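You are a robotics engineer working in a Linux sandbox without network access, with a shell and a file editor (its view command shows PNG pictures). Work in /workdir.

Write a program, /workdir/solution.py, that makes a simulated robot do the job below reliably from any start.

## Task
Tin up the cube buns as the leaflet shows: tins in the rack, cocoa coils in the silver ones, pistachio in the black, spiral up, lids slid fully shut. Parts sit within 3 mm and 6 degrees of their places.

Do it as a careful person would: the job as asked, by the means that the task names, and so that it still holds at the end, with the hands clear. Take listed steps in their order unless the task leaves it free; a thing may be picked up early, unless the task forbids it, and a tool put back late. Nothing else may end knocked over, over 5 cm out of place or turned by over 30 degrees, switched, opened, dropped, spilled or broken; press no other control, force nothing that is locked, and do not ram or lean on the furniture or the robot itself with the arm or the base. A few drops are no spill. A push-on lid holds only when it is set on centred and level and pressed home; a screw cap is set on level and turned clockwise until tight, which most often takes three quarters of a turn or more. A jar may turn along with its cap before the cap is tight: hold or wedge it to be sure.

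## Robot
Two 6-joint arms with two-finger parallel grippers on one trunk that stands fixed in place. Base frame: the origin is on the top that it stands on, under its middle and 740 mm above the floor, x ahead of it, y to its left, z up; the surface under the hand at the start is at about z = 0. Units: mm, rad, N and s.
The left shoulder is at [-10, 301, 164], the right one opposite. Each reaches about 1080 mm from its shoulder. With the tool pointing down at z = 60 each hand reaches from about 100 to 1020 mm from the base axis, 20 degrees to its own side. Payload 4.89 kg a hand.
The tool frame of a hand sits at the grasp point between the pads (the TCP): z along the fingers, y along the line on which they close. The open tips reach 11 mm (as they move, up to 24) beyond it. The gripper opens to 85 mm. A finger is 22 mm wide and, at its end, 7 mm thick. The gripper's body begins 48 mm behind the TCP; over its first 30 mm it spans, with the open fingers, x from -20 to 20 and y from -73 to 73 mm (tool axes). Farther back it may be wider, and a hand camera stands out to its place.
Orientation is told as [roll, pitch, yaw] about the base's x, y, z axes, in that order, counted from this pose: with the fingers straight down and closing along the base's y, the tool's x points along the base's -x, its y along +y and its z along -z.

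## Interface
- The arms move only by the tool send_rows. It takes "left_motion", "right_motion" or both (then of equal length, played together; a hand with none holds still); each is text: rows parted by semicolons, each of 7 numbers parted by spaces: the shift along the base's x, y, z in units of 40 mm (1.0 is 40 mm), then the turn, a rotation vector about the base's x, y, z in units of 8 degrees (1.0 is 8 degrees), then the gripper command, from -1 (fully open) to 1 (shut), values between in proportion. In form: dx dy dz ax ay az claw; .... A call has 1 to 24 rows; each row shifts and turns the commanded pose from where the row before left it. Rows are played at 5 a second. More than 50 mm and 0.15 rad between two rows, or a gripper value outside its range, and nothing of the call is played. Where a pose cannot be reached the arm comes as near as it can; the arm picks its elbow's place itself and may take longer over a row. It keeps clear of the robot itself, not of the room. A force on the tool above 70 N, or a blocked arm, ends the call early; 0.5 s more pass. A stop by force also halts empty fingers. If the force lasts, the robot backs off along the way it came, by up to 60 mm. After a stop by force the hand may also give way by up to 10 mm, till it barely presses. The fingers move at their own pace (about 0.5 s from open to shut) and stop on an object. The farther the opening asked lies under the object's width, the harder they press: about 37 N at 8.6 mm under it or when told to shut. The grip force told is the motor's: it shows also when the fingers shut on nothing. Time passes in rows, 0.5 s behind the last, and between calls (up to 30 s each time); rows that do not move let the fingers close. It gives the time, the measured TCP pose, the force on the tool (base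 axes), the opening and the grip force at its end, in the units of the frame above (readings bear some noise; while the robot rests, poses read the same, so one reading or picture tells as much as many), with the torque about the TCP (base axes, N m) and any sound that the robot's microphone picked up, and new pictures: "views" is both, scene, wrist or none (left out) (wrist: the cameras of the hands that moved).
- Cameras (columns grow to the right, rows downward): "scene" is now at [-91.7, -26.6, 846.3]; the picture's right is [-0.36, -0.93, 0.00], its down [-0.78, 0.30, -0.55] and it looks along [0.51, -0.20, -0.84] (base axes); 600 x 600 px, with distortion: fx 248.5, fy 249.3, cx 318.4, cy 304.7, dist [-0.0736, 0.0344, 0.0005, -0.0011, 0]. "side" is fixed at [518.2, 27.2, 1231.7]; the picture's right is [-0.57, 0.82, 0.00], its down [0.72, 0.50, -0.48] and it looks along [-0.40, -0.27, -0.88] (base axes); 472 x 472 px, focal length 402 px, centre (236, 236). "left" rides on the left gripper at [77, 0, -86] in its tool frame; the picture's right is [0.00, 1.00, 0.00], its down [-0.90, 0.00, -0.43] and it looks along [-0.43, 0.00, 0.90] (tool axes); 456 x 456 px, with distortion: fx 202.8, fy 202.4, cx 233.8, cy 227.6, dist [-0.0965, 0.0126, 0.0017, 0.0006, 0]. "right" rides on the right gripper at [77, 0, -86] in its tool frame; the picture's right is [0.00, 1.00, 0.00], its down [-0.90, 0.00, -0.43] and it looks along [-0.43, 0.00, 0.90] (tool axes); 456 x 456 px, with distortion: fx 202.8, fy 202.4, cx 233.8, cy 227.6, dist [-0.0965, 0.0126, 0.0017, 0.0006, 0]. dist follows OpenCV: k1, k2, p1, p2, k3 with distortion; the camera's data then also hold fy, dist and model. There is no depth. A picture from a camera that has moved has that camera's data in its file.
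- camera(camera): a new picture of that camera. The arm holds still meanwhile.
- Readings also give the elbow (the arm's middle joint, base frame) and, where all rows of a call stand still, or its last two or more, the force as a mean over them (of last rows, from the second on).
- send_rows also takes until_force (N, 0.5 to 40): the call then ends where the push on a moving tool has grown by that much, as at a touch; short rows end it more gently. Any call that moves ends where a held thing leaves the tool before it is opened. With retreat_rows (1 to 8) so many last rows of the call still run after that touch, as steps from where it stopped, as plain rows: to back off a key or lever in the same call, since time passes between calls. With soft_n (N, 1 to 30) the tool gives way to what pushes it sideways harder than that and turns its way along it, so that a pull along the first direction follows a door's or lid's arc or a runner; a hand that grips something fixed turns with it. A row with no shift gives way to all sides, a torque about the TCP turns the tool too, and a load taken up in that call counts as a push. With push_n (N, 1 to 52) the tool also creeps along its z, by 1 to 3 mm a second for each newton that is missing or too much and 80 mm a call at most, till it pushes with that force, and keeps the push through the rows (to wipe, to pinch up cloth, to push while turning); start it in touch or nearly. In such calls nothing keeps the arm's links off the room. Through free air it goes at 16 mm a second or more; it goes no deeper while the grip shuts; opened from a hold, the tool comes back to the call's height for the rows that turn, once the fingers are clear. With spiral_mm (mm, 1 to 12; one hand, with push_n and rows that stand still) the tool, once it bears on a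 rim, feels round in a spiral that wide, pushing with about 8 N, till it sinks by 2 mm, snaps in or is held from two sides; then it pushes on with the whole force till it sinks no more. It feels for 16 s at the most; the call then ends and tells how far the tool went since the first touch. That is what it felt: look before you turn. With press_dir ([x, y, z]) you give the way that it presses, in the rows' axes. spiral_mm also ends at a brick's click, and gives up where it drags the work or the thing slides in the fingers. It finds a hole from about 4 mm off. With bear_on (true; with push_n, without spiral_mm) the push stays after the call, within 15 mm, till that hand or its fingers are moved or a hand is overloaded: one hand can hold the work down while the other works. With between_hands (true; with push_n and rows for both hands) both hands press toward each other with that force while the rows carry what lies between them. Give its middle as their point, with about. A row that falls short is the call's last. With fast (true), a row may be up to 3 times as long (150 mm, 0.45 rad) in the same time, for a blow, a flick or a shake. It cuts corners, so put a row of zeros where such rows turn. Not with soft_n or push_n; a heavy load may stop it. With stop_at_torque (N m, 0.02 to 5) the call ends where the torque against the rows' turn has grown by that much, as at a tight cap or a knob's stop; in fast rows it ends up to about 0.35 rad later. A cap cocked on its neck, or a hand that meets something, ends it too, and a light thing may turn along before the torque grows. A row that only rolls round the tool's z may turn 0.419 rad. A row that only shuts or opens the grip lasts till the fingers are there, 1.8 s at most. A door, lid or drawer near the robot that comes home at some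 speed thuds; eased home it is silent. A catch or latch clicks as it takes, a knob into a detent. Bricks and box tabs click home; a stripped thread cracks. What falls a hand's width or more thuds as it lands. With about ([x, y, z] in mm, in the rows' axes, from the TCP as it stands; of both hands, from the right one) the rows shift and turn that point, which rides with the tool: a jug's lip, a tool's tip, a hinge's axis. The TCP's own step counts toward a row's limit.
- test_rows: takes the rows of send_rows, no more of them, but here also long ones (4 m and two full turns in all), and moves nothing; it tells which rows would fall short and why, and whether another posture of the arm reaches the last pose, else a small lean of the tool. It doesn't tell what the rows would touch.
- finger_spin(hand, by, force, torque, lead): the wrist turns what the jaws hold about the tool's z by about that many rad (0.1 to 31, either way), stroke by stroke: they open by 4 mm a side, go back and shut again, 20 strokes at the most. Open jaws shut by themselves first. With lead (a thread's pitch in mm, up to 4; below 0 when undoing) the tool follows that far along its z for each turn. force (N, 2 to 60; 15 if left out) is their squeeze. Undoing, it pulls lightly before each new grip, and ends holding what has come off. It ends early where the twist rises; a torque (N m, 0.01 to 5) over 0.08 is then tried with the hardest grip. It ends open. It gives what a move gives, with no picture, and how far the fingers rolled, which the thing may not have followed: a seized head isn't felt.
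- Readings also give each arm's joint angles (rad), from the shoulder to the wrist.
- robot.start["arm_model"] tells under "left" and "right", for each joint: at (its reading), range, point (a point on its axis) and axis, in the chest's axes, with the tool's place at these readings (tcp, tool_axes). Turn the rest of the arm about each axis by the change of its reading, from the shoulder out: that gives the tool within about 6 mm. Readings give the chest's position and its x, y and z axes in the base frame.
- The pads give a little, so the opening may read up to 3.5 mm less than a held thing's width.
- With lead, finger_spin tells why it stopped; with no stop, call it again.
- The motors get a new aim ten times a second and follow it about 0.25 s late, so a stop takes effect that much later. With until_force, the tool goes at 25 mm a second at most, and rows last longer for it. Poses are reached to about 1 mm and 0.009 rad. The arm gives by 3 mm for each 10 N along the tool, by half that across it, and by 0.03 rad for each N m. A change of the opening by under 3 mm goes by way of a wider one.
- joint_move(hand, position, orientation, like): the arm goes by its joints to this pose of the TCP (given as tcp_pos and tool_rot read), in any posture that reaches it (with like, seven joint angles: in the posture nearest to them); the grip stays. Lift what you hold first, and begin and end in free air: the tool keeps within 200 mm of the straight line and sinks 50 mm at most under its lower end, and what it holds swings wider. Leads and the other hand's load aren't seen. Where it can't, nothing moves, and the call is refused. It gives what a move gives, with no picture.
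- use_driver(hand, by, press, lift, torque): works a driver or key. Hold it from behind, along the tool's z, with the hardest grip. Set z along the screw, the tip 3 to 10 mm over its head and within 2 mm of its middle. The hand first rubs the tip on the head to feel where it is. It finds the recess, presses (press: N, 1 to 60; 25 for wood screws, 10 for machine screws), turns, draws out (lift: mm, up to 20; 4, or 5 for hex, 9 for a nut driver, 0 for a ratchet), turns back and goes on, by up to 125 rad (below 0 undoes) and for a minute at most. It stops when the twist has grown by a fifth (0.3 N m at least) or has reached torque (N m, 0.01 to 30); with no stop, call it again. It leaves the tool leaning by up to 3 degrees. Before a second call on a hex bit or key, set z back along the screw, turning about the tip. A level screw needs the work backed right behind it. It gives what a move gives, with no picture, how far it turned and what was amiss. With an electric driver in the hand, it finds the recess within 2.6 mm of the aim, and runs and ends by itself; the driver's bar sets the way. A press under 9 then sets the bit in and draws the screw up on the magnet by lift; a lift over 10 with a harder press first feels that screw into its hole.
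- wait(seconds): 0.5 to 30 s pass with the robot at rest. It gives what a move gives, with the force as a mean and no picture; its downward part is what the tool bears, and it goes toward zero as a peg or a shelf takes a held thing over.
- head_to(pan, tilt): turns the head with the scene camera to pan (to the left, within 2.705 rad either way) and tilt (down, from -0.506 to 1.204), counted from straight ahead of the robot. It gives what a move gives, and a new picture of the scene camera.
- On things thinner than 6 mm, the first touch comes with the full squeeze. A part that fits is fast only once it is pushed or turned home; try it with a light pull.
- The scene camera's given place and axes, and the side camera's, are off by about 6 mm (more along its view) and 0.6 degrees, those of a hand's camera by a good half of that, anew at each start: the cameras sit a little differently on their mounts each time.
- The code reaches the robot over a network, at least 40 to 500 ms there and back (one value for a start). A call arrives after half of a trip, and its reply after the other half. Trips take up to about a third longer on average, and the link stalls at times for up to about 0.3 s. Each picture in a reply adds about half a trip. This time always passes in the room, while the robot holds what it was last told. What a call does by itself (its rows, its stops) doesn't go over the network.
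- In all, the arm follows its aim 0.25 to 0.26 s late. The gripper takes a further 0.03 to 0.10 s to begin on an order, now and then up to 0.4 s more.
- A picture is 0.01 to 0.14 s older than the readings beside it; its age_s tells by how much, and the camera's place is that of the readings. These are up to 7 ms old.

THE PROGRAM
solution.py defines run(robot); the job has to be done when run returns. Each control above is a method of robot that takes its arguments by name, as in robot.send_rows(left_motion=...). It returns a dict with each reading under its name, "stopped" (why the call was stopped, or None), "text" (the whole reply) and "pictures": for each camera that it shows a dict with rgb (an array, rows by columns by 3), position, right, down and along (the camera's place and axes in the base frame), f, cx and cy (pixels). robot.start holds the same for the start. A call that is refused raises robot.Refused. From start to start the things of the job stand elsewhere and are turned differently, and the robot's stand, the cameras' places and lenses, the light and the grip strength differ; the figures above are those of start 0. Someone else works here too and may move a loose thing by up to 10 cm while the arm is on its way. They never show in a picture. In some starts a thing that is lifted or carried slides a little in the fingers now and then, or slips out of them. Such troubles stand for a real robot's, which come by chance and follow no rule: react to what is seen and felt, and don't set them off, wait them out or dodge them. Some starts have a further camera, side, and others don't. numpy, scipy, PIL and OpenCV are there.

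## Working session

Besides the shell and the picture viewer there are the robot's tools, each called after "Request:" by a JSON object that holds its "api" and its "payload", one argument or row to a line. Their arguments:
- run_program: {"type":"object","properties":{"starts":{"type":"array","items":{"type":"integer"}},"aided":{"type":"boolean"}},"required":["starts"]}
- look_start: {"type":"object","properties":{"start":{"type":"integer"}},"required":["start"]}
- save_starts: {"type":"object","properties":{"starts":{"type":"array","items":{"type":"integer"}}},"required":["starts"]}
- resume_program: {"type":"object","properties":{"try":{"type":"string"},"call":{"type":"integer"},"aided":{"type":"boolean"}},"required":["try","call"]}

Start 0 reads:
time: 0.0
left_tcp_pos: [560.1, -28.5, 317.2]
left_tool_rot: [0.0, 0.0, 0.002]
left_contact_force: [0.9, 0.0, 0.5]
left_moment: [0.03, -0.02, 0.0]
left_gripper_width: 84.9
left_grip_force: 0.0
left_joint angles: [0.531, 0.403, 0.0, 1.157, 1.56, 1.571, 0.531]
left_elbow: [199.9, 330.7, 552.6]
right_tcp_pos: [272.0, -755.7, 254.6]
right_tool_rot: [0.0, 0.0, 0.0]
right_contact_force: [0.2, -0.4, -1.1]
right_moment: [-0.02, -0.01, 0.01]
right_gripper_width: 85.2
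right_grip_force: 0.1
right_joint angles: [-1.353, -0.264, 0.0, 2.033, 1.77, 1.571, -1.353]
right_elbow: [44.6, -312.0, 573.2]
chest position: [-0.0, -0.1, 164.0]
chest axes: [[1.0, 0.0004, 0.0], [-0.0004, 1.0, 0.0], [0.0, 0.0, 1.0]]
head pan, tilt: [-0.37, 0.993]
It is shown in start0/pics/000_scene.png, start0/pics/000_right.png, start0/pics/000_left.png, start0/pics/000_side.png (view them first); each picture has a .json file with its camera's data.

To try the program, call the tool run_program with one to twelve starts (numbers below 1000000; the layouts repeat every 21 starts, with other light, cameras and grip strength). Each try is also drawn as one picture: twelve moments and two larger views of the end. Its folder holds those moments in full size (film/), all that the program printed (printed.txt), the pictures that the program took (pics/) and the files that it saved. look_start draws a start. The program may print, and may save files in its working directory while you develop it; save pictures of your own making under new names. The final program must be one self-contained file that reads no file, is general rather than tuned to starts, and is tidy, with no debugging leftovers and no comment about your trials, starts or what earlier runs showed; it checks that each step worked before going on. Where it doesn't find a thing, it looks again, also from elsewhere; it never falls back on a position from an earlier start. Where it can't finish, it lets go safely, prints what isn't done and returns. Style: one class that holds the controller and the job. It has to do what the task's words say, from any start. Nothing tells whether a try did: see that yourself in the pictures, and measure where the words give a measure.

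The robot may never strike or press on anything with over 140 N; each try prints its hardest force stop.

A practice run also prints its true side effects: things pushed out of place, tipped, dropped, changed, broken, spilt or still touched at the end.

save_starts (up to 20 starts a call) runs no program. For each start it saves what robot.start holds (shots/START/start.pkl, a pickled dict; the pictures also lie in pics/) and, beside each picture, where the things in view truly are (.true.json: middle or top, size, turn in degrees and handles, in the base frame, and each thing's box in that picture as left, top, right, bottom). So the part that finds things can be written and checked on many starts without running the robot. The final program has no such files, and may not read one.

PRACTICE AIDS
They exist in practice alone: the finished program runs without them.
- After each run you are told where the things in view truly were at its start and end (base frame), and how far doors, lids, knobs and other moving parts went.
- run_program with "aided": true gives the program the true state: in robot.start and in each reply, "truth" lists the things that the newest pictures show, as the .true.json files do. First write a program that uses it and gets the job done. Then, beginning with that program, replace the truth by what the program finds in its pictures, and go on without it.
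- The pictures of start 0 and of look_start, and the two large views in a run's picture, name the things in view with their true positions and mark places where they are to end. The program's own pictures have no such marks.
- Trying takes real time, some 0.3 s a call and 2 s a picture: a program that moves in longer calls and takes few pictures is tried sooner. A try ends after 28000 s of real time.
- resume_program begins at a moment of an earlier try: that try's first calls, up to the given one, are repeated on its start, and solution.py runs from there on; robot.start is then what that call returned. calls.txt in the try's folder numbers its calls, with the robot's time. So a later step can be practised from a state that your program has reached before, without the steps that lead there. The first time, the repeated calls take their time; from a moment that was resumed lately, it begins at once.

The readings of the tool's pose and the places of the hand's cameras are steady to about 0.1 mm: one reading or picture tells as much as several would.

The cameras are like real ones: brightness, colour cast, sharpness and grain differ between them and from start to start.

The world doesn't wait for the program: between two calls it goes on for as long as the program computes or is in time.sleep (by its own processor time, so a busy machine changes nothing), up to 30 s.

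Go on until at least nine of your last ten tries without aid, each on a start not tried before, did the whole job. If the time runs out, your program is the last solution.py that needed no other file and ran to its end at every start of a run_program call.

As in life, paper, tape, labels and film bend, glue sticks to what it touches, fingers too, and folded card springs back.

```bash
cd /workdir; ls -laR . | head -50; cat start0/pics/*.json; nproc; free -g; python3 -c "import numpy, scipy, cv2, PIL, sys; print(sys.version, numpy.__version__, scipy.__version__, cv2.__version__, PIL.__version__)"
```

```text
.:
total 16
drwxr-xr-x  4 agent agent 4096 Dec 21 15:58 .
drwxr-xr-x 22 root  root  4096 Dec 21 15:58 ..
drwxr-xr-x  2 agent agent 4096 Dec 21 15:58 pics
drwxr-xr-x  3 agent agent 4096 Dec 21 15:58 start0

./pics:
total 8
drwxr-xr-x 2 agent agent 4096 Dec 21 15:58 .
drwxr-xr-x 4 agent agent 4096 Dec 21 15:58 ..

./start0:
total 12
drwxr-xr-x 3 agent agent 4096 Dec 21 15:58 .
drwxr-xr-x 4 agent agent 4096 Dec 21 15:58 ..
drwxr-xr-x 2 agent agent 4096 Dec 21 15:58 pics

./start0/pics:
total 1428
drwxr-xr-x 2 agent agent   4096 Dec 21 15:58 .
drwxr-xr-x 3 agent agent   4096 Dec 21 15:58 ..
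-rw-r--r-- 1 agent agent    270 Jan  1  1970 000_left.json
-rw-r--r-- 1 agent agent 295810 Jan  1  1970 000_left.png
-rw-r--r-- 1 agent agent    266 Jan  1  1970 000_right.json
-rw-r--r-- 1 agent agent 266673 Jan  1  1970 000_right.png
-rw-r--r-- 1 agent agent    274 Jan  1  1970 000_scene.json
-rw-r--r-- 1 agent agent 487558 Jan  1  1970 000_scene.png
-rw-r--r-- 1 agent agent    195 Jan  1  1970 000_side.json
-rw-r--r-- 1 agent agent 375253 Jan  1  1970 000_side.png
{"position": [483.2, -29.0, 403.8], "right": [0.0004, 1.0, 0.0003], "down": [0.9028, -0.0005, 0.4301], "along": [0.4301, 0.0001, -0.9028], "f": 202.8, "cx": 233.8, "cy": 227.6, "fy": 202.4, "dist": [-0.0965, 0.0126, 0.0017, 0.0006, 0], "model": "radial", "age_s": 0.113}{"position": [194.8, -755.8, 340.8], "right": [0.0008, 1.0, 0.0005], "down": [0.9029, -0.001, 0.43], "along": [0.43, 0.0001, -0.9029], "f": 202.8, "cx": 233.8, "cy": 227.6, "fy": 202.4, "dist": [-0.0965, 0.0126, 0.0017, 0.0006, 0], "model": "radial", "age_s": 0.097}{"position": [-91.7, -26.6, 846.3], "right": [-0.3612, -0.9325, 0.0], "down": [-0.7811, 0.3026, -0.5462], "along": [0.5093, -0.1973, -0.8376], "f": 248.5, "cx": 318.4, "cy": 304.7, "fy": 249.3, "dist": [-0.0736, 0.0344, 0.0005, -0.0011, 0], "model": "radial", "age_s": 0.12}{"position": [518.2, 27.2, 1231.7], "right": [-0.5656, 0.8247, 0.0], "down": [0.7237, 0.4963, -0.4796], "along": [-0.3955, -0.2712, -0.8775], "f": 401.8, "cx": 236.0, "cy": 236.0, "age_s": 0.104}2
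               total        used        free      shared  buff/cache   available
Mem:               3           0           3           0           0           3
Swap:              0           0           0
3.13.15 (main, Aug  5 2026, 12:25:43) [GCC 15.3.0] 2.3.5 1.16.1 4.12.0 12.3.0
```

View /workdir/start0/pics/000_scene.png

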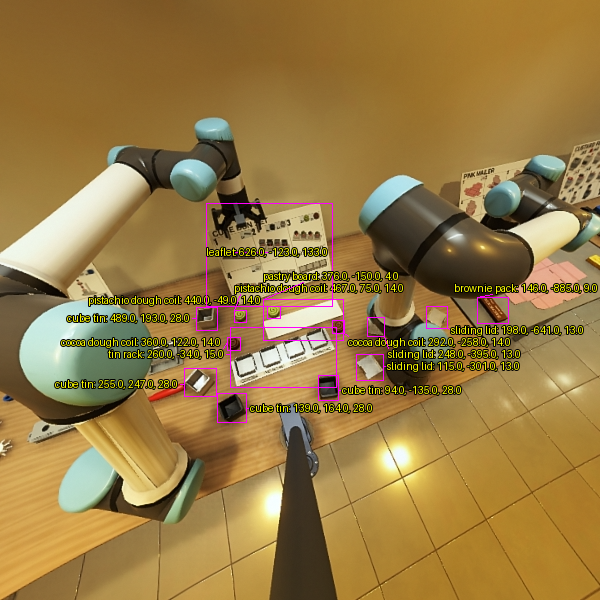

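View /workdir/start0/pics/000_right.png

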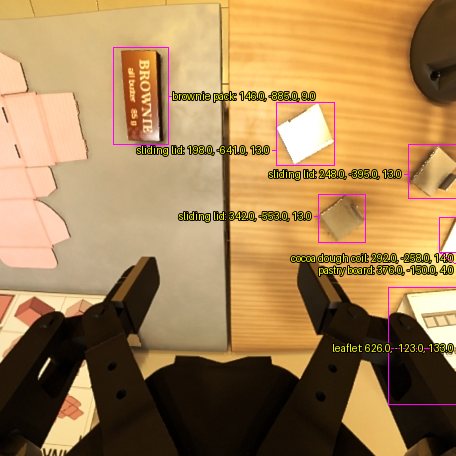

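View /workdir/start0/pics/000_left.png

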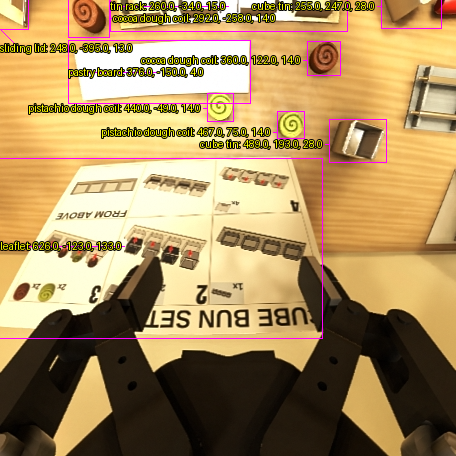

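View /workdir/start0/pics/000_side.png

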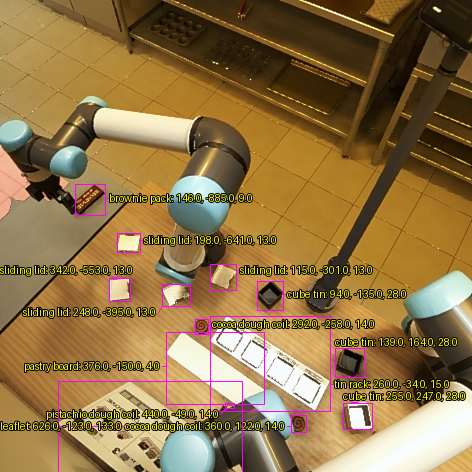

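Request:
{"api": "save_starts", "payload": {
  "starts": [0,1,2,3,4,5,6,7,8,9,10,11,12,13,14,15,16,17,18,19]
}}

```text
shots/0: start.pkl, pics/000_scene.true.json, pics/000_right.true.json, pics/000_left.true.json, pics/000_side.true.json
shots/1: start.pkl, pics/000_scene.true.json, pics/000_right.true.json, pics/000_left.true.json, pics/000_side.true.json
shots/2: start.pkl, pics/000_scene.true.json, pics/000_right.true.json, pics/000_left.true.json, pics/000_side.true.json
shots/3: start.pkl, pics/000_scene.true.json, pics/000_right.true.json, pics/000_left.true.json, pics/000_side.true.json
shots/4: start.pkl, pics/000_scene.true.json, pics/000_right.true.json, pics/000_left.true.json, pics/000_side.true.json
shots/5: start.pkl, pics/000_scene.true.json, pics/000_right.true.json, pics/000_left.true.json, pics/000_side.true.json
shots/6: start.pkl, pics/000_scene.true.json, pics/000_right.true.json, pics/000_left.true.json, pics/000_side.true.json
shots/7: start.pkl, pics/000_scene.true.json, pics/000_right.true.json, pics/000_left.true.json, pics/000_side.true.json
shots/8: start.pkl, pics/000_scene.true.json, pics/000_right.true.json, pics/000_left.true.json, pics/000_side.true.json
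shots/9: start.pkl, pics/000_scene.true.json, pics/000_right.true.json, pics/000_left.true.json, pics/000_side.true.json
shots/10: start.pkl, pics/000_scene.true.json, pics/000_right.true.json, pics/000_left.true.json, pics/000_side.true.json
shots/11: start.pkl, pics/000_scene.true.json, pics/000_right.true.json, pics/000_left.true.json, pics/000_side.true.json
shots/12: start.pkl, pics/000_scene.true.json, pics/000_right.true.json, pics/000_left.true.json, pics/000_side.true.json
shots/13: start.pkl, pics/000_scene.true.json, pics/000_right.true.json, pics/000_left.true.json, pics/000_side.true.json
shots/14: start.pkl, pics/000_scene.true.json, pics/000_right.true.json, pics/000_left.true.json, pics/000_side.true.json
shots/15: start.pkl, pics/000_scene.true.json, pics/000_right.true.json, pics/000_left.true.json, pics/000_side.true.json
shots/16: start.pkl, pics/000_scene.true.json, pics/000_right.true.json, pics/000_left.true.json, pics/000_side.true.json
shots/17: start.pkl, pics/000_scene.true.json, pics/000_right.true.json, pics/000_left.true.json, pics/000_side.true.json
shots/18: start.pkl, pics/000_scene.true.json, pics/000_right.true.json, pics/000_left.true.json, pics/000_side.true.json
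shots/19: start.pkl, pics/000_scene.true.json, pics/000_right.true.json, pics/000_left.true.json, pics/000_side.true.json
```

Request:
{"api": "look_start", "payload": {
  "start": 1
}}

```text
time: 0.0
left_tcp_pos: [561.1, 4.9, 243.1]
left_tool_rot: [0.0, 0.0, 0.002]
left_contact_force: [0.2, 0.9, 0.1]
left_moment: [0.02, -0.01, 0.03]
left_gripper_width: 85.2
left_grip_force: 0.0
left_joint angles: [0.485, 0.367, 0.0, 1.4, 1.765, 1.571, 0.485]
left_elbow: [190.9, 342.2, 561.8]
right_tcp_pos: [401.1, -516.9, 266.2]
right_tool_rot: [-0.002, 0.0, 0.002]
right_contact_force: [-0.2, 0.3, 0.2]
right_moment: [0.02, 0.01, -0.01]
right_gripper_width: 85.3
right_grip_force: 0.1
right_joint angles: [-0.665, -0.389, 0.0, 2.086, 1.698, 1.571, -0.667]
right_elbow: [-60.7, -314.0, 556.2]
chest position: [0.1, -0.0, 164.2]
chest axes: [[1.0, 0.0004, 0.0], [-0.0004, 1.0, 0.0], [0.0, 0.0, 1.0]]
pictures: runs/002_start1/pics/000_scene.png, runs/002_start1/pics/000_right.png, runs/002_start1/pics/000_left.png, runs/002_start1/pics/000_side.png
```

```bash
cd /workdir; python3 -c "
import json,pickle
for c in ['scene','left','right','side']:
    print(c)
    d=json.load(open(f'shots/0/pics/000_{c}.true.json'))
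    if isinstance(d,list):
        for x in d: print('  ',x)
    else: print(d)
s=pickle.load(open('shots/0/start.pkl','rb'))
for k,v in s.items():
    if k=='pictures':
        for c,p in v.items(): print(c,{a:(b if a!='rgb' else b.shape) for a,b in p.items()})
    else: print(k,v)
"; ls shots/0/pics runs/*
```

```text
scene
{'time_s': 0.0, 'things': [{'name': 'tin rack', 'centre': [260.0, -34.0, 15.0], 'size': [360.0, 94.0, 29.0], 'yaw': -89.0, 'tilt': 0, 'foot_top_z': [0.0, 29.0], 'box': [230, 327, 336, 387]}, {'name': 'cube tin', 'centre': [255.0, 247.0, 28.0], 'size': [64.0, 56.0, 56.0], 'yaw': 37.0, 'tilt': 0, 'foot_top_z': [0.0, 56.0], 'box': [184, 368, 216, 396]}, {'name': 'cocoa dough coil', 'centre': [292.0, -258.0, 14.0], 'size': [43.0, 43.0, 28.0], 'yaw': -11.0, 'tilt': 0, 'foot_top_z': [0.0, 28.0], 'box': [332, 320, 344, 333]}, {'name': 'sliding lid', 'centre': [115.0, -301.0, 13.0], 'size': [70.0, 63.0, 25.0], 'yaw': -171.0, 'tilt': 0, 'foot_top_z': [0.0, 25.0], 'box': [356, 354, 383, 380]}, {'name': 'cube tin', 'centre': [139.0, 164.0, 28.0], 'size': [64.0, 56.0, 56.0], 'yaw': 101.0, 'tilt': 0, 'foot_top_z': [0.0, 56.0], 'box': [217, 393, 246, 422]}, {'name': 'pistachio dough coil', 'centre': [440.0, -49.0, 14.0], 'size': [43.0, 43.0, 27.0], 'yaw': -109.0, 'tilt': 0, 'foot_top_z': [0.0, 27.0], 'box': [267, 306, 280, 318]}, {'name': 'sliding lid', 'centre': [198.0, -641.0, 13.0], 'size': [70.0, 63.0, 25.0], 'yaw': -59.0, 'tilt': 0, 'foot_top_z': [0.0, 25.0], 'box': [426, 306, 447, 328]}, {'name': 'cube tin', 'centre': [489.0, 193.0, 28.0], 'size': [64.0, 56.0, 56.0], 'yaw': -101.0, 'tilt': 0, 'foot_top_z': [0.0, 56.0], 'box': [196, 307, 217, 330]}, {'name': 'cocoa dough coil', 'centre': [360.0, 122.0, 14.0], 'size': [43.0, 43.0, 28.0], 'yaw': -55.0, 'tilt':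 0, 'foot_top_z': [0.0, 28.0], 'box': [227, 337, 240, 350]}, {'name': 'sliding lid', 'centre': [342.0, -553.0, 13.0], 'size': [70.0, 63.0, 25.0], 'yaw': -138.0, 'tilt': 0, 'foot_top_z': [0.0, 25.0]}, {'name': 'cube tin', 'centre': [94.0, -135.0, 28.0], 'size': [64.0, 56.0, 56.0], 'yaw': 167.0, 'tilt': 0, 'foot_top_z': [0.0, 56.0], 'box': [318, 375, 338, 400]}, {'name': 'pistachio dough coil', 'centre': [467.0, 75.0, 14.0], 'size': [43.0, 43.0, 27.0], 'yaw': -133.0, 'tilt': 0, 'foot_top_z': [0.0, 27.0], 'box': [234, 310, 246, 322]}, {'name': 'sliding lid', 'centre': [248.0, -395.0, 13.0], 'size': [70.0, 63.0, 25.0], 'yaw': 153.0, 'tilt': 0, 'foot_top_z': [0.0, 25.0], 'box': [367, 317, 384, 336]}, {'name': 'leaflet', 'centre': [626.0, -123.0, 133.0], 'size': [420.0, 193.0, 265.0], 'yaw': -88.0, 'tilt': 0, 'foot_top_z': [0.0, 265.0], 'box': [206, 203, 332, 306]}, {'name': 'brownie pack', 'centre': [146.0, -885.0, 9.0], 'size': [120.0, 50.0, 18.0], 'yaw': -4.0, 'tilt': 0, 'foot_top_z': [0.0, 18.0], 'box': [477, 297, 508, 323]}, {'name': 'pastry board', 'centre': [376.0, -150.0, 4.0], 'size': [300.0, 80.0, 8.0], 'yaw': -90.0, 'tilt': 0, 'foot_top_z': [0.0, 8.0], 'box': [263, 299, 343, 340]}]}
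left
{'time_s': 0.0, 'things': [{'name': 'tin rack', 'centre': [260.0, -34.0, 15.0], 'size': [360.0, 94.0, 29.0], 'yaw': -89.0, 'tilt': 0, 'foot_top_z': [0.0, 29.0], 'box': [110, -13, 347, 31]}, {'name': 'cube tin', 'centre': [255.0, 247.0, 28.0], 'size': [64.0, 56.0, 56.0], 'yaw': 37.0, 'tilt': 0, 'foot_top_z': [0.0, 56.0], 'box': [381, -10, 441, 28]}, {'name': 'cocoa dough coil', 'centre': [292.0, -258.0, 14.0], 'size': [43.0, 43.0, 28.0], 'yaw': -11.0, 'tilt': 0, 'foot_top_z': [0.0, 28.0], 'box': [68, -7, 109, 37]}, {'name': 'sliding lid', 'centre': [115.0, -301.0, 13.0], 'size': [70.0, 63.0, 25.0], 'yaw': -171.0, 'tilt': 0, 'foot_top_z': [0.0, 25.0]}, {'name': 'cube tin', 'centre': [139.0, 164.0, 28.0], 'size': [64.0, 56.0, 56.0], 'yaw': 101.0, 'tilt': 0, 'foot_top_z': [0.0, 56.0]}, {'name': 'pistachio dough coil', 'centre': [440.0, -49.0, 14.0], 'size': [43.0, 43.0, 27.0], 'yaw': -109.0, 'tilt': 0, 'foot_top_z': [0.0, 27.0], 'box': [207, 93, 233, 121]}, {'name': 'sliding lid', 'centre': [198.0, -641.0, 13.0], 'size': [70.0, 63.0, 25.0], 'yaw': -59.0, 'tilt': 0, 'foot_top_z': [0.0, 25.0]}, {'name': 'cube tin', 'centre': [489.0, 193.0, 28.0], 'size': [64.0, 56.0, 56.0], 'yaw': -101.0, 'tilt': 0, 'foot_top_z': [0.0, 56.0], 'box': [329, 119, 386, 162]}, {'name': 'cocoa dough coil', 'centre': [360.0, 122.0, 14.0], 'size': [43.0, 43.0, 28.0], 'yaw': -55.0, 'tilt': 0, 'foot_top_z': [0.0, 28.0], 'box': [307, 41, 340, 75]}, {'name': 'sliding lid', 'centre': [342.0, -553.0, 13.0], 'size': [70.0, 63.0, 25.0], 'yaw': -138.0, 'tilt': 0, 'foot_top_z': [0.0, 25.0]}, {'name': 'cube tin', 'centre': [94.0, -135.0, 28.0], 'size': [64.0, 56.0, 56.0], 'yaw': 167.0, 'tilt': 0, 'foot_top_z': [0.0, 56.0]}, {'name': 'pistachio dough coil', 'centre': [467.0, 75.0, 14.0], 'size': [43.0, 43.0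, 27.0], 'yaw': -133.0, 'tilt': 0, 'foot_top_z': [0.0, 27.0], 'box': [277, 111, 304, 138]}, {'name': 'sliding lid', 'centre': [248.0, -395.0, 13.0], 'size': [70.0, 63.0, 25.0], 'yaw': 153.0, 'tilt': 0, 'foot_top_z': [0.0, 25.0], 'box': [-1, -5, 28, 29]}, {'name': 'leaflet', 'centre': [626.0, -123.0, 133.0], 'size': [420.0, 193.0, 265.0], 'yaw': -88.0, 'tilt': 0, 'foot_top_z': [0.0, 265.0], 'box': [-12, 158, 322, 338]}, {'name': 'brownie pack', 'centre': [146.0, -885.0, 9.0], 'size': [120.0, 50.0, 18.0], 'yaw': -4.0, 'tilt': 0, 'foot_top_z': [0.0, 18.0]}, {'name': 'pastry board', 'centre': [376.0, -150.0, 4.0], 'size': [300.0, 80.0, 8.0], 'yaw': -90.0, 'tilt': 0, 'foot_top_z': [0.0, 8.0], 'box': [68, 40, 250, 103]}]}
right
{'time_s': 0.0, 'things': [{'name': 'tin rack', 'centre': [260.0, -34.0, 15.0], 'size': [360.0, 94.0, 29.0], 'yaw': -89.0, 'tilt': 0, 'foot_top_z': [0.0, 29.0]}, {'name': 'cube tin', 'centre': [255.0, 247.0, 28.0], 'size': [64.0, 56.0, 56.0], 'yaw': 37.0, 'tilt': 0, 'foot_top_z': [0.0, 56.0]}, {'name': 'cocoa dough coil', 'centre': [292.0, -258.0, 14.0], 'size': [43.0, 43.0, 28.0], 'yaw': -11.0, 'tilt': 0, 'foot_top_z': [0.0, 28.0], 'box': [471, 188, 482, 210]}, {'name': 'sliding lid', 'centre': [115.0, -301.0, 13.0], 'size': [70.0, 63.0, 25.0], 'yaw': -171.0, 'tilt': 0, 'foot_top_z': [0.0, 25.0]}, {'name': 'cube tin', 'centre': [139.0, 164.0, 28.0], 'size': [64.0, 56.0, 56.0], 'yaw': 101.0, 'tilt': 0, 'foot_top_z': [0.0, 56.0]}, {'name': 'pistachio dough coil', 'centre': [440.0, -49.0, 14.0], 'size': [43.0, 43.0, 27.0], 'yaw': -109.0, 'tilt': 0, 'foot_top_z': [0.0, 27.0]}, {'name': 'sliding lid', 'centre': [198.0, -641.0, 13.0], 'size': [70.0, 63.0, 25.0], 'yaw': -59.0, 'tilt': 0, 'foot_top_z': [0.0, 25.0], 'box': [276, 102, 334, 165]}, {'name': 'cube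 tin', 'centre': [489.0, 193.0, 28.0], 'size': [64.0, 56.0, 56.0], 'yaw': -101.0, 'tilt': 0, 'foot_top_z': [0.0, 56.0]}, {'name': 'cocoa dough coil', 'centre': [360.0, 122.0, 14.0], 'size': [43.0, 43.0, 28.0], 'yaw': -55.0, 'tilt': 0, 'foot_top_z': [0.0, 28.0]}, {'name': 'sliding lid', 'centre': [342.0, -553.0, 13.0], 'size': [70.0, 63.0, 25.0], 'yaw': -138.0, 'tilt': 0, 'foot_top_z': [0.0, 25.0], 'box': [318, 194, 365, 242]}, {'name': 'cube tin', 'centre': [94.0, -135.0, 28.0], 'size': [64.0, 56.0, 56.0], 'yaw': 167.0, 'tilt': 0, 'foot_top_z': [0.0, 56.0]}, {'name': 'pistachio dough coil', 'centre': [467.0, 75.0, 14.0], 'size': [43.0, 43.0, 27.0], 'yaw': -133.0, 'tilt': 0, 'foot_top_z': [0.0, 27.0]}, {'name': 'sliding lid', 'centre': [248.0, -395.0, 13.0], 'size': [70.0, 63.0, 25.0], 'yaw': 153.0, 'tilt': 0, 'foot_top_z': [0.0, 25.0], 'box': [408, 144, 460, 198]}, {'name': 'leaflet', 'centre': [626.0, -123.0, 133.0], 'size': [420.0, 193.0, 265.0], 'yaw': -88.0, 'tilt': 0, 'foot_top_z': [0.0, 265.0], 'box': [388, 287, 482, 404]}, {'name': 'brownie pack', 'centre': [146.0, -885.0, 9.0], 'size': [120.0, 50.0, 18.0], 'yaw': -4.0, 'tilt': 0, 'foot_top_z': [0.0, 18.0], 'box': [113, 47, 168, 144]}, {'name': 'pastry board', 'centre': [376.0, -150.0, 4.0], 'size': [300.0, 80.0, 8.0], 'yaw': -90.0, 'tilt': 0, 'foot_top_z': [0.0, 8.0], 'box': [439, 217, 483, 252]}]}
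side
{'time_s': 0.0, 'things': [{'name': 'tin rack', 'centre': [260.0, -34.0, 15.0], 'size': [360.0, 94.0, 29.0], 'yaw': -89.0, 'tilt': 0, 'foot_top_z': [0.0, 29.0], 'box': [210, 316, 330, 411]}, {'name': 'cube tin', 'centre': [255.0, 247.0, 28.0], 'size': [64.0, 56.0, 56.0], 'yaw': 37.0, 'tilt': 0, 'foot_top_z': [0.0, 56.0], 'box': [343, 403, 372, 429]}, {'name': 'cocoa dough coil', 'centre': [292.0, -258.0, 14.0], 'size': [43.0, 43.0, 28.0], 'yaw': -11.0, 'tilt': 0, 'foot_top_z': [0.0, 28.0], 'box': [195, 319, 208, 334]}, {'name': 'sliding lid', 'centre': [115.0, -301.0, 13.0], 'size': [70.0, 63.0, 25.0], 'yaw': -171.0, 'tilt': 0, 'foot_top_z': [0.0, 25.0], 'box': [210, 264, 236, 290]}, {'name': 'cube tin', 'centre': [139.0, 164.0, 28.0], 'size': [64.0, 56.0, 56.0], 'yaw': 101.0, 'tilt': 0, 'foot_top_z': [0.0, 56.0], 'box': [335, 348, 364, 377]}, {'name': 'pistachio dough coil', 'centre': [440.0, -49.0, 14.0], 'size': [43.0, 43.0, 27.0], 'yaw': -109.0, 'tilt': 0, 'foot_top_z': [0.0, 27.0], 'box': [225, 403, 234, 408]}, {'name': 'sliding lid', 'centre': [198.0, -641.0, 13.0], 'size': [70.0, 63.0, 25.0], 'yaw': -59.0, 'tilt': 0, 'foot_top_z': [0.0, 25.0], 'box': [117, 233, 140, 252]}, {'name': 'cube tin', 'centre': [489.0, 193.0, 28.0], 'size': [64.0, 56.0, 56.0], 'yaw': -101.0, 'tilt': 0, 'foot_top_z': [0.0, 56.0]}, {'name': 'cocoa dough coil', 'centre': [360.0, 122.0, 14.0], 'size': [43.0, 43.0, 28.0], 'yaw': -55.0, 'tilt': 0, 'foot_top_z': [0.0, 28.0], 'box': [291, 415, 306, 432]}, {'name': 'sliding lid', 'centre': [342.0, -553.0, 13.0], 'size': [70.0, 63.0, 25.0], 'yaw': -138.0, 'tilt': 0, 'foot_top_z': [0.0, 25.0], 'box': [109, 278, 130, 301]}, {'name': 'cube tin', 'centre': [94.0, -135.0, 28.0], 'size': [64.0, 56.0, 56.0], 'yaw': 167.0, 'tilt': 0, 'foot_top_z': [0.0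, 56.0], 'box': [257, 281, 283, 310]}, {'name': 'pistachio dough coil', 'centre': [467.0, 75.0, 14.0], 'size': [43.0, 43.0, 27.0], 'yaw': -133.0, 'tilt': 0, 'foot_top_z': [0.0, 27.0]}, {'name': 'sliding lid', 'centre': [248.0, -395.0, 13.0], 'size': [70.0, 63.0, 25.0], 'yaw': 153.0, 'tilt': 0, 'foot_top_z': [0.0, 25.0], 'box': [162, 284, 190, 306]}, {'name': 'leaflet', 'centre': [626.0, -123.0, 133.0], 'size': [420.0, 193.0, 265.0], 'yaw': -88.0, 'tilt': 0, 'foot_top_z': [0.0, 265.0], 'box': [58, 381, 242, 472]}, {'name': 'brownie pack', 'centre': [146.0, -885.0, 9.0], 'size': [120.0, 50.0, 18.0], 'yaw': -4.0, 'tilt': 0, 'foot_top_z': [0.0, 18.0], 'box': [75, 184, 105, 215]}, {'name': 'pastry board', 'centre': [376.0, -150.0, 4.0], 'size': [300.0, 80.0, 8.0], 'yaw': -90.0, 'tilt': 0, 'foot_top_z': [0.0, 8.0], 'box': [166, 332, 264, 404]}]}
stopped None
text time: 0.0
left_tcp_pos: [560.1, -28.5, 317.2]
left_tool_rot: [0.0, 0.0, 0.002]
left_contact_force: [0.9, 0.0, 0.5]
left_moment: [0.03, -0.02, 0.0]
left_gripper_width: 84.9
left_grip_force: 0.0
left_joint angles: [0.531, 0.403, 0.0, 1.157, 1.56, 1.571, 0.531]
left_elbow: [199.9, 330.7, 552.6]
right_tcp_pos: [272.0, -755.7, 254.6]
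right_tool_rot: [0.0, 0.0, 0.0]
right_contact_force: [0.2, -0.4, -1.1]
right_moment: [-0.02, -0.01, 0.01]
right_gripper_width: 85.2
right_grip_force: 0.1
right_joint angles: [-1.353, -0.264, 0.0, 2.033, 1.77, 1.571, -1.353]
right_elbow: [44.6, -312.0, 573.2]
chest position: [-0.0, -0.1, 164.0]
chest axes: [[1.0, 0.0004, 0.0], [-0.0004, 1.0, 0.0], [0.0, 0.0, 1.0]]
head pan, tilt: [-0.37, 0.993]
time 0.0
left_tcp_pos [560.1, -28.5, 317.2]
left_tool_rot [0.0, 0.0, 0.002]
left_contact_force [0.9, 0.0, 0.5]
left_moment [0.03, -0.02, 0.0]
left_gripper_width 84.9
left_grip_force 0.0
left_joint angles [0.531, 0.403, 0.0, 1.157, 1.56, 1.571, 0.531]
left_elbow [199.9, 330.7, 552.6]
right_tcp_pos [272.0, -755.7, 254.6]
right_tool_rot [0.0, 0.0, 0.0]
right_contact_force [0.2, -0.4, -1.1]
right_moment [-0.02, -0.01, 0.01]
right_gripper_width 85.2
right_grip_force 0.1
right_joint angles [-1.353, -0.264, 0.0, 2.033, 1.77, 1.571, -1.353]
right_elbow [44.6, -312.0, 573.2]
chest position [-0.0, -0.1, 164.0]
chest axes [[1.0, 0.0004, 0.0], [-0.0004, 1.0, 0.0], [0.0, 0.0, 1.0]]
head pan, tilt [-0.37, 0.993]
scene {'position': array([-91.7, -26.6, 846.3]), 'right': array([-0.3612, -0.9325,  0.    ]), 'down': array([-0.7811,  0.3026, -0.5462]), 'along': array([ 0.5093, -0.1973, -0.8376]), 'f': 248.5, 'cx': 318.4, 'cy': 304.7, 'fy': 249.3, 'dist': array([-0.0736,  0.0344,  0.0005, -0.0011,  0.    ]), 'model': 'radial', 'age_s': 0.12, 'rgb': (600, 600, 3)}
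right {'position': array([ 194.8, -755.8,  340.8]), 'right': array([8.e-04, 1.e+00, 5.e-04]), 'down': array([ 0.9029, -0.001 ,  0.43  ]), 'along': array([ 4.300e-01,  1.000e-04, -9.029e-01]), 'f': 202.8, 'cx': 233.8, 'cy': 227.6, 'fy': 202.4, 'dist': array([-0.0965,  0.0126,  0.0017,  0.0006,  0.    ]), 'model': 'radial', 'age_s': 0.097, 'rgb': (456, 456, 3)}
left {'position': array([483.2, -29. , 403.8]), 'right': array([4.e-04, 1.e+00, 3.e-04]), 'down': array([ 9.028e-01, -5.000e-04,  4.301e-01]), 'along': array([ 4.301e-01,  1.000e-04, -9.028e-01]), 'f': 202.8, 'cx': 233.8, 'cy': 227.6, 'fy': 202.4, 'dist': array([-0.0965,  0.0126,  0.0017,  0.0006,  0.    ]), 'model': 'radial', 'age_s': 0.113, 'rgb': (456, 456, 3)}
side {'position': array([ 518.2,   27.2, 1231.7]), 'right': array([-0.5656,  0.8247,  0.    ]), 'down': array([ 0.7237,  0.4963, -0.4796]), 'along': array([-0.3955, -0.2712, -0.8775]), 'f': 401.8, 'cx': 236.0, 'cy': 236.0, 'age_s': 0.104, 'rgb': (472, 472, 3)}
arm_model {'left': {'at': [0.53023, 0.40247, 0.0, 1.15733, 1.55998, 1.57062, 0.53075], 'range': [[-2.96706, 2.96706], [-1.65806, 1.95477], [0.0, 0.0], [0.03491, 2.86234], [-1.15192, 4.76475], [-2.96706, 2.96706], [-3.05433, 3.05433]], 'point': [[60.0, 420.0, 0.0], [-9.8, 301.0, 0.0], [-9.8, 301.0, 0.0], [200.1, 329.8, 391.1], [538.2, 131.5, 395.4], [474.0, 22.0, 395.4], [560.2, -28.6, 295.4]], 'axis': [[0.0, 0.0, -1.0], [0.5058, 0.8627, 0.0], [0.0, 0.0, 0.0], [0.5058, 0.8627, 0.0], [-0.5058, -0.8627, 0.0], [0.8627, -0.5058, 0.0001], [0.0, 0.0002, 1.0]], 'slides': [False, False, False, False, False, False, False], 'tcp': [560.2, -28.7, 153.4], 'tool_axes': [[-1.0, -0.0005, 0.0], [-0.0005, 1.0, -0.0002], [0.0, -0.0002, -1.0]]}, 'right': {'at': [-1.35263, -0.2632, 0.0, 2.03348, 1.77029, 1.5708, -1.35263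], 'range': [[-2.96706, 2.96706], [-1.65806, 1.95477], [0.0, 0.0], [0.03491, 2.86234], [-1.15192, 4.76475], [-2.96706, 2.96706], [-3.05433, 3.05433]], 'point': [[60.0, -420.0, 0.0], [194.7, -390.1, 0.0], [194.7, -390.1, 0.0], [42.9, -310.5, 410.4], [126.1, -685.7, 332.8], [250.1, -658.2, 332.8], [271.7, -755.8, 232.8]], 'axis': [[0.0, 0.0, 1.0], [0.9763, 0.2164, 0.0], [0.0, 0.0, 0.0], [0.9763, 0.2164, 0.0], [-0.9763, -0.2164, 0.0], [-0.2164, 0.9763, -0.0001], [0.0, -0.0001, -1.0]], 'slides': [False, False, False, False, False, False, False], 'tcp': [271.7, -755.8, 90.7], 'tool_axes': [[-1.0, 0.0, 0.0], [0.0, 1.0, -0.0001], [0.0, -0.0001, -1.0]]}}
runs/002_start1:
pics

shots/0/pics:
000_left.json
000_left.png
000_left.true.json
000_right.json
000_right.png
000_right.true.json
000_scene.json
000_scene.png
000_scene.true.json
000_side.json
000_side.png
000_side.true.json
```

View /workdir/runs/002_start1/pics/000_scene.png

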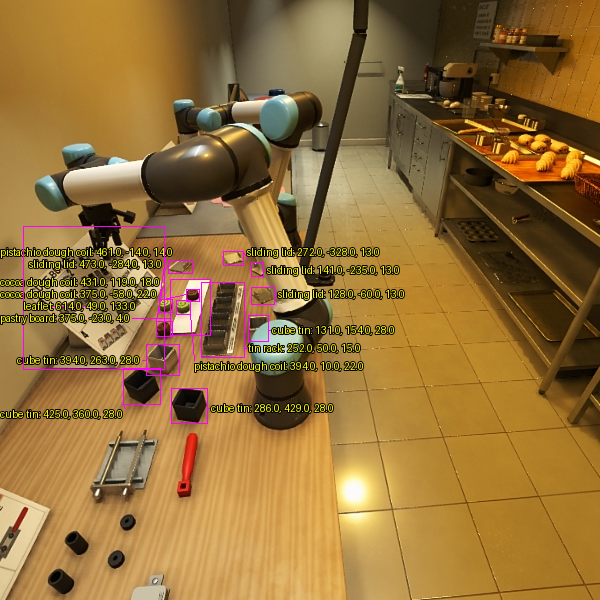

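Request:
{"api": "save_starts", "payload": {
  "starts": [20,21,22,23,24,25,26,27,28,29,30,31,32,33,34,35,36,37,38,39]
}}

```text
shots/20: start.pkl, pics/000_scene.true.json, pics/000_right.true.json, pics/000_left.true.json, pics/000_side.true.json
shots/21: start.pkl, pics/000_scene.true.json, pics/000_right.true.json, pics/000_left.true.json, pics/000_side.true.json
shots/22: start.pkl, pics/000_scene.true.json, pics/000_right.true.json, pics/000_left.true.json, pics/000_side.true.json
shots/23: start.pkl, pics/000_scene.true.json, pics/000_right.true.json, pics/000_left.true.json, pics/000_side.true.json
shots/24: start.pkl, pics/000_scene.true.json, pics/000_right.true.json, pics/000_left.true.json, pics/000_side.true.json
shots/25: start.pkl, pics/000_scene.true.json, pics/000_right.true.json, pics/000_left.true.json, pics/000_side.true.json
shots/26: start.pkl, pics/000_scene.true.json, pics/000_right.true.json, pics/000_left.true.json, pics/000_side.true.json
shots/27: start.pkl, pics/000_scene.true.json, pics/000_right.true.json, pics/000_left.true.json, pics/000_side.true.json
shots/28: start.pkl, pics/000_scene.true.json, pics/000_right.true.json, pics/000_left.true.json, pics/000_side.true.json
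shots/29: start.pkl, pics/000_scene.true.json, pics/000_right.true.json, pics/000_left.true.json, pics/000_side.true.json
shots/30: start.pkl, pics/000_scene.true.json, pics/000_right.true.json, pics/000_left.true.json, pics/000_side.true.json
shots/31: start.pkl, pics/000_scene.true.json, pics/000_right.true.json, pics/000_left.true.json, pics/000_side.true.json
shots/32: start.pkl, pics/000_scene.true.json, pics/000_right.true.json, pics/000_left.true.json, pics/000_side.true.json
shots/33: start.pkl, pics/000_scene.true.json, pics/000_right.true.json, pics/000_left.true.json, pics/000_side.true.json
shots/34: start.pkl, pics/000_scene.true.json, pics/000_right.true.json, pics/000_left.true.json, pics/000_side.true.json
shots/35: start.pkl, pics/000_scene.true.json, pics/000_right.true.json, pics/000_left.true.json, pics/000_side.true.json
shots/36: start.pkl, pics/000_scene.true.json, pics/000_right.true.json, pics/000_left.true.json, pics/000_side.true.json
shots/37: start.pkl, pics/000_scene.true.json, pics/000_right.true.json, pics/000_left.true.json, pics/000_side.true.json
shots/38: start.pkl, pics/000_scene.true.json, pics/000_right.true.json, pics/000_left.true.json, pics/000_side.true.json
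shots/39: start.pkl, pics/000_scene.true.json, pics/000_right.true.json, pics/000_left.true.json, pics/000_side.true.json
```

```bash
cd /workdir; cat > tab.py <<'E'
import json,pickle,sys,glob
import numpy as np
for n in map(int,sys.argv[1:]):
    s=pickle.load(open(f'shots/{n}/start.pkl','rb'))
    print('==',n,'L',s['left_tcp_pos'],'R',s['right_tcp_pos'],'head',s.get('head pan, tilt'),'chest',s['chest position'],list(s['pictures']))
    for c,p in s['pictures'].items():
        print('    ',c,p['position'],p['along'].round(2),p['f'],p['rgb'].shape)
    d=json.load(open(f'shots/{n}/pics/000_scene.true.json'))['things']
    for t in d:
        print('  ',t['name'][:14].ljust(14),[int(x) for x in t['centre']],[int(x) for x in t['size']],t['yaw'],t['tilt'],t['foot_top_z'])
E
python3 tab.py 1 2 3 4 5 21
```

```text
== 1 L [561.1, 4.9, 243.1] R [401.1, -516.9, 266.2] head None chest [0.1, -0.0, 164.2] ['scene', 'right', 'left', 'side']
     scene [   3.7 1049.9  781.7] [-0.04 -0.8  -0.6 ] 381.9 (600, 600, 3)
     right [ 324.3 -516.8  351.2] [ 0.43 -0.   -0.9 ] 202.8 (456, 456, 3)
     left [483.9   4.5 329.6] [ 0.43  0.   -0.9 ] 202.8 (456, 456, 3)
     side [523.4 745.6 781.2] [-0.33 -0.65 -0.68] 455.6 (472, 472, 3)
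   tin rack       [252, 50, 15] [360, 94, 29] -90.0 0 [0.0, 29.0]
   cube tin       [131, 154, 28] [64, 56, 56] 92.0 0 [0.0, 56.0]
   cocoa dough co [375, -58, 22] [43, 43, 28] 90.0 0 [8.0, 36.0]
   sliding lid    [128, -60, 13] [70, 63, 25] 123.0 0 [0.0, 25.0]
   cube tin       [286, 429, 28] [64, 56, 56] 168.0 0 [0.0, 56.0]
   pistachio doug [461, -14, 14] [43, 43, 27] 81.0 0 [0.0, 27.0]
   sliding lid    [272, -328, 13] [70, 63, 25] -64.0 0 [0.0, 25.0]
   cube tin       [394, 263, 28] [64, 56, 56] 161.0 0 [0.0, 56.0]
   cocoa dough co [431, 119, 18] [43, 43, 28] -77.0 14 [-1.0, 38.0]
   sliding lid    [141, -235, 13] [70, 63, 25] 45.0 0 [0.0, 25.0]
   cube tin       [425, 360, 28] [64, 56, 56] -31.0 0 [0.0, 56.0]
   pistachio doug [394, 10, 22] [43, 43, 27] 7.0 0 [8.0, 35.0]
   sliding lid    [473, -284, 13] [70, 63, 25] -113.0 0 [0.0, 25.0]
   leaflet        [614, 49, 133] [420, 193, 265] -93.0 0 [0.0, 265.0]
   pastry board   [375, -23, 4] [300, 80, 8] -90.0 0 [0.0, 8.0]
   brownie pack   [146, -685, 9] [120, 50, 18] -4.0 0 [0.0, 18.0]
== 2 L [384.4, -54.6, 315.3] R [499.2, -598.0, 323.0] head None chest [0.1, -0.0, 164.1] ['scene', 'right', 'left', 'side']
     scene [ 458.7  543.7 1399.5] [-0.26 -0.48 -0.84] 612.2 (600, 600, 3)
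     right [ 422.1 -598.2  409.1] [ 0.43 -0.   -0.9 ] 202.8 (456, 456, 3)
     left [307.6 -55.1 401.8] [ 0.43 -0.   -0.9 ] 202.8 (456, 456, 3)
     side [-381.3   69.1 1535.3] [ 0.12 -0.28 -0.95] 304.5 (472, 472, 3)
   tin rack       [254, -161, 15] [360, 94, 29] -91.0 0 [0.0, 29.0]
   cube tin       [267, 114, 28] [64, 56, 56] -98.0 0 [0.0, 56.0]
   cocoa dough co [90, -52, 14] [43, 43, 28] 50.0 0 [0.0, 28.0]
   sliding lid    [87, -286, 13] [70, 63, 25] 118.0 0 [0.0, 25.0]
   cube tin       [133, 235, 28] [64, 56, 56] 120.0 0 [0.0, 56.0]
   pistachio doug [442, -123, 19] [43, 43, 27] -54.0 17 [-3.0, 40.0]
   sliding lid    [270, -556, 13] [70, 63, 25] -84.0 0 [0.0, 25.0]
   cube tin       [502, 159, 28] [64, 56, 56] -161.0 0 [0.0, 56.0]
   cocoa dough co [414, -32, 22] [43, 43, 28] 46.0 0 [8.0, 36.0]
   sliding lid    [383, -497, 13] [70, 63, 25] -147.0 0 [0.0, 25.0]
   cube tin       [383, 71, 28] [64, 56, 56] -138.0 0 [0.0, 56.0]
   pistachio doug [50, 109, 14] [43, 43, 27] 126.0 0 [0.0, 27.0]
   sliding lid    [185, -435, 13] [70, 63, 25] -112.0 0 [0.0, 25.0]
   pastry board   [393, -146, 4] [300, 80, 8] -84.0 0 [0.0, 8.0]
   leaflet        [599, -174, 133] [420, 193, 265] -95.0 0 [0.0, 265.0]
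== 3 L [559.4, 41.8, 313.7] R [429.4, -470.9, 239.0] head [0.138, 1.073] chest [-0.1, -0.2, 164.1] ['scene', 'right', 'left', 'side']
     scene [-92.4   9.4 839.9] [ 0.47  0.07 -0.88] 244.9 (600, 600, 3)
     right [ 352.4 -471.1  325.1] [ 0.43 -0.   -0.9 ] 202.8 (456, 456, 3)
     left [482.2  41.4 400.4] [ 0.43  0.   -0.9 ] 202.8 (456, 456, 3)
     side [485.6 777.7 841.1] [-0.29 -0.62 -0.73] 434.5 (472, 472, 3)
   tin rack       [259, 68, 15] [360, 94, 29] -89.0 0 [0.0, 29.0]
   cube tin       [114, 266, 28] [64, 56, 56] 53.0 0 [0.0, 56.0]
   cocoa dough co [131, 45, 14] [43, 43, 28] -117.0 0 [0.0, 28.0]
   sliding lid    [109, -49, 13] [70, 63, 25] -175.0 0 [0.0, 25.0]
   cube tin       [291, 438, 28] [64, 56, 56] -46.0 0 [0.0, 56.0]
   pistachio doug [411, 158, 22] [43, 43, 27] -156.0 0 [8.0, 35.0]
   sliding lid    [198, -209, 13] [70, 63, 25] -4.0 0 [0.0, 25.0]
   cube tin       [465, 373, 28] [64, 56, 56] -35.0 0 [0.0, 56.0]
   cocoa dough co [116, 124, 14] [43, 43, 28] -158.0 0 [0.0, 28.0]
   sliding lid    [479, -260, 13] [70, 63, 25] -77.0 0 [0.0, 25.0]
   cube tin       [349, 320, 28] [64, 56, 56] -121.0 0 [0.0, 56.0]
   pistachio doug [398, 35, 22] [43, 43, 27] -173.0 0 [8.0, 35.0]
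   sliding lid    [340, -222, 13] [70, 63, 25] 80.0 0 [0.0, 25.0]
   leaflet        [585, 54, 133] [420, 193, 265] -80.0 0 [0.0, 265.0]
   pastry board   [376, 50, 4] [300, 80, 8] -90.0 0 [0.0, 8.0]
   brownie pack   [146, -685, 9] [120, 50, 18] -4.0 0 [0.0, 18.0]
== 4 L [474.8, 0.2, 257.9] R [348.8, -499.8, 256.1] head None chest [0.2, -0.1, 164.0] ['scene', 'right', 'left', 'side']
     scene [-193.1   40.1 1540.4] [ 0.04 -0.19 -0.98] 390.9 (600, 600, 3)
     right [ 272.1 -499.6  342.5] [ 0.43 -0.   -0.9 ] 202.8 (456, 456, 3)
     left [ 3.978e+02 -3.000e-01  3.447e+02] [ 0.43  0.   -0.9 ] 202.8 (456, 456, 3)
     side [ 466.8  302.1 1112.5] [-0.27 -0.41 -0.87] 392.2 (472, 472, 3)
   tin rack       [252, -50, 15] [360, 94, 29] -90.0 0 [0.0, 29.0]
   cube tin       [261, 196, 28] [64, 56, 56] -82.0 0 [0.0, 56.0]
   cocoa dough co [349, -166, 22] [43, 43, 28] -68.0 0 [8.0, 36.0]
   sliding lid    [70, -152, 13] [70, 63, 25] 158.0 0 [0.0, 25.0]
   cube tin       [170, 313, 28] [64, 56, 56] -105.0 0 [0.0, 56.0]
   pistachio doug [426, 65, 22] [43, 43, 27] -15.0 0 [8.0, 35.0]
   sliding lid    [235, -362, 13] [70, 63, 25] -45.0 0 [0.0, 25.0]
   cube tin       [306, 324, 28] [64, 56, 56] 3.0 0 [0.0, 56.0]
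   cocoa dough co [167, 222, 14] [43, 43, 28] -76.0 0 [0.0, 28.0]
   sliding lid    [386, -530, 13] [70, 63, 25] 5.0 0 [0.0, 25.0]
   cube tin       [427, 231, 28] [64, 56, 56] -78.0 0 [0.0, 56.0]
   pistachio doug [116, -22, 14] [43, 43, 27] -113.0 0 [0.0, 27.0]
   sliding lid    [386, -270, 13] [70, 63, 25] 161.0 0 [0.0, 25.0]
   leaflet        [620, -140, 133] [420, 193, 265] -89.0 0 [0.0, 265.0]
   pastry board   [389, -37, 4] [300, 80, 8] -94.0 0 [0.0, 8.0]
   brownie pack   [146, -785, 9] [120, 50, 18] -4.0 0 [0.0, 18.0]
== 5 L [382.6, -68.6, 289.2] R [552.8, -579.0, 276.1] head None chest [0.0, -0.1, 164.0] ['scene', 'right', 'left', 'side']
     scene [ 412.1 1030.6 1039.7] [-0.27 -0.7  -0.66] 610.1 (600, 600, 3)
     right [ 476.1 -578.9  362.3] [ 0.43 -0.   -0.9 ] 202.8 (456, 456, 3)
     left [304.9 -68.2 375.7] [ 0.43 -0.   -0.9 ] 202.8 (456, 456, 3)
     side [ -744.5 -2175.6  1211.1] [ 0.18  0.68 -0.71] 408.5 (472, 472, 3)
   tin rack       [252, -50, 15] [360, 94, 29] -90.0 0 [0.0, 29.0]
   cube tin       [245, 206, 28] [64, 56, 56] -75.0 0 [0.0, 56.0]
   cocoa dough co [154, -88, 14] [43, 43, 28] 162.0 0 [0.0, 28.0]
   sliding lid    [256, -340, 13] [70, 63, 25] -92.0 0 [0.0, 25.0]
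   cube tin       [242, 315, 28] [64, 56, 56] -95.0 0 [0.0, 56.0]
   pistachio doug [428, -197, 19] [43, 43, 27] 145.0 17 [-3.0, 41.0]
   sliding lid    [44, -284, 13] [70, 63, 25] -158.0 0 [0.0, 25.0]
   cube tin       [73, 268, 28] [64, 56, 56] 20.0 0 [0.0, 56.0]
   cocoa dough co [78, -165, 14] [43, 43, 28] 41.0 0 [0.0, 28.0]
   sliding lid    [423, -402, 13] [70, 63, 25] -4.0 0 [0.0, 25.0]
   cube tin       [347, 187, 28] [64, 56, 56] 176.0 0 [0.0, 56.0]
   pistachio doug [395, 31, 22] [43, 43, 27] -55.0 0 [8.0, 35.0]
   sliding lid    [360, -302, 13] [70, 63, 25] -71.0 0 [0.0, 25.0]
   pastry board   [405, -39, 4] [300, 80, 8] -84.0 0 [0.0, 8.0]
   leaflet        [588, 56, 133] [420, 193, 265] -87.0 0 [0.0, 265.0]
== 21 L [474.9, -11.7, 294.4] R [407.6, -461.3, 246.2] head None chest [0.2, -0.1, 163.8] ['scene', 'right', 'left', 'side']
     scene [ 160.   617.1 1510.8] [-0.11 -0.5  -0.86] 572.4 (600, 600, 3)
     right [ 330.5 -461.4  331.8] [ 0.43 -0.   -0.9 ] 202.8 (456, 456, 3)
     left [398.1 -12.4 380.8] [ 0.43 -0.   -0.9 ] 202.8 (456, 456, 3)
     side [-164.1   34.2 1523.2] [ 0.02 -0.23 -0.97] 322.4 (472, 472, 3)
   tin rack       [260, -34, 15] [360, 94, 29] -89.0 0 [0.0, 29.0]
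   cube tin       [255, 247, 28] [64, 56, 56] 37.0 0 [0.0, 56.0]
   cocoa dough co [292, -258, 14] [43, 43, 28] -11.0 0 [0.0, 28.0]
   sliding lid    [115, -301, 13] [70, 63, 25] -171.0 0 [0.0, 25.0]
   cube tin       [139, 164, 28] [64, 56, 56] 101.0 0 [0.0, 56.0]
   pistachio doug [440, -49, 14] [43, 43, 27] -109.0 0 [0.0, 27.0]
   sliding lid    [198, -641, 13] [70, 63, 25] -59.0 0 [0.0, 25.0]
   cube tin       [489, 193, 28] [64, 56, 56] -101.0 0 [0.0, 56.0]
   cocoa dough co [360, 122, 14] [43, 43, 28] -55.0 0 [0.0, 28.0]
   sliding lid    [342, -553, 13] [70, 63, 25] -138.0 0 [0.0, 25.0]
   cube tin       [94, -135, 28] [64, 56, 56] 167.0 0 [0.0, 56.0]
   pistachio doug [467, 75, 14] [43, 43, 27] -133.0 0 [0.0, 27.0]
   sliding lid    [248, -395, 13] [70, 63, 25] 153.0 0 [0.0, 25.0]
   leaflet        [626, -123, 133] [420, 193, 265] -88.0 0 [0.0, 265.0]
   pastry board   [376, -150, 4] [300, 80, 8] -90.0 0 [0.0, 8.0]
```

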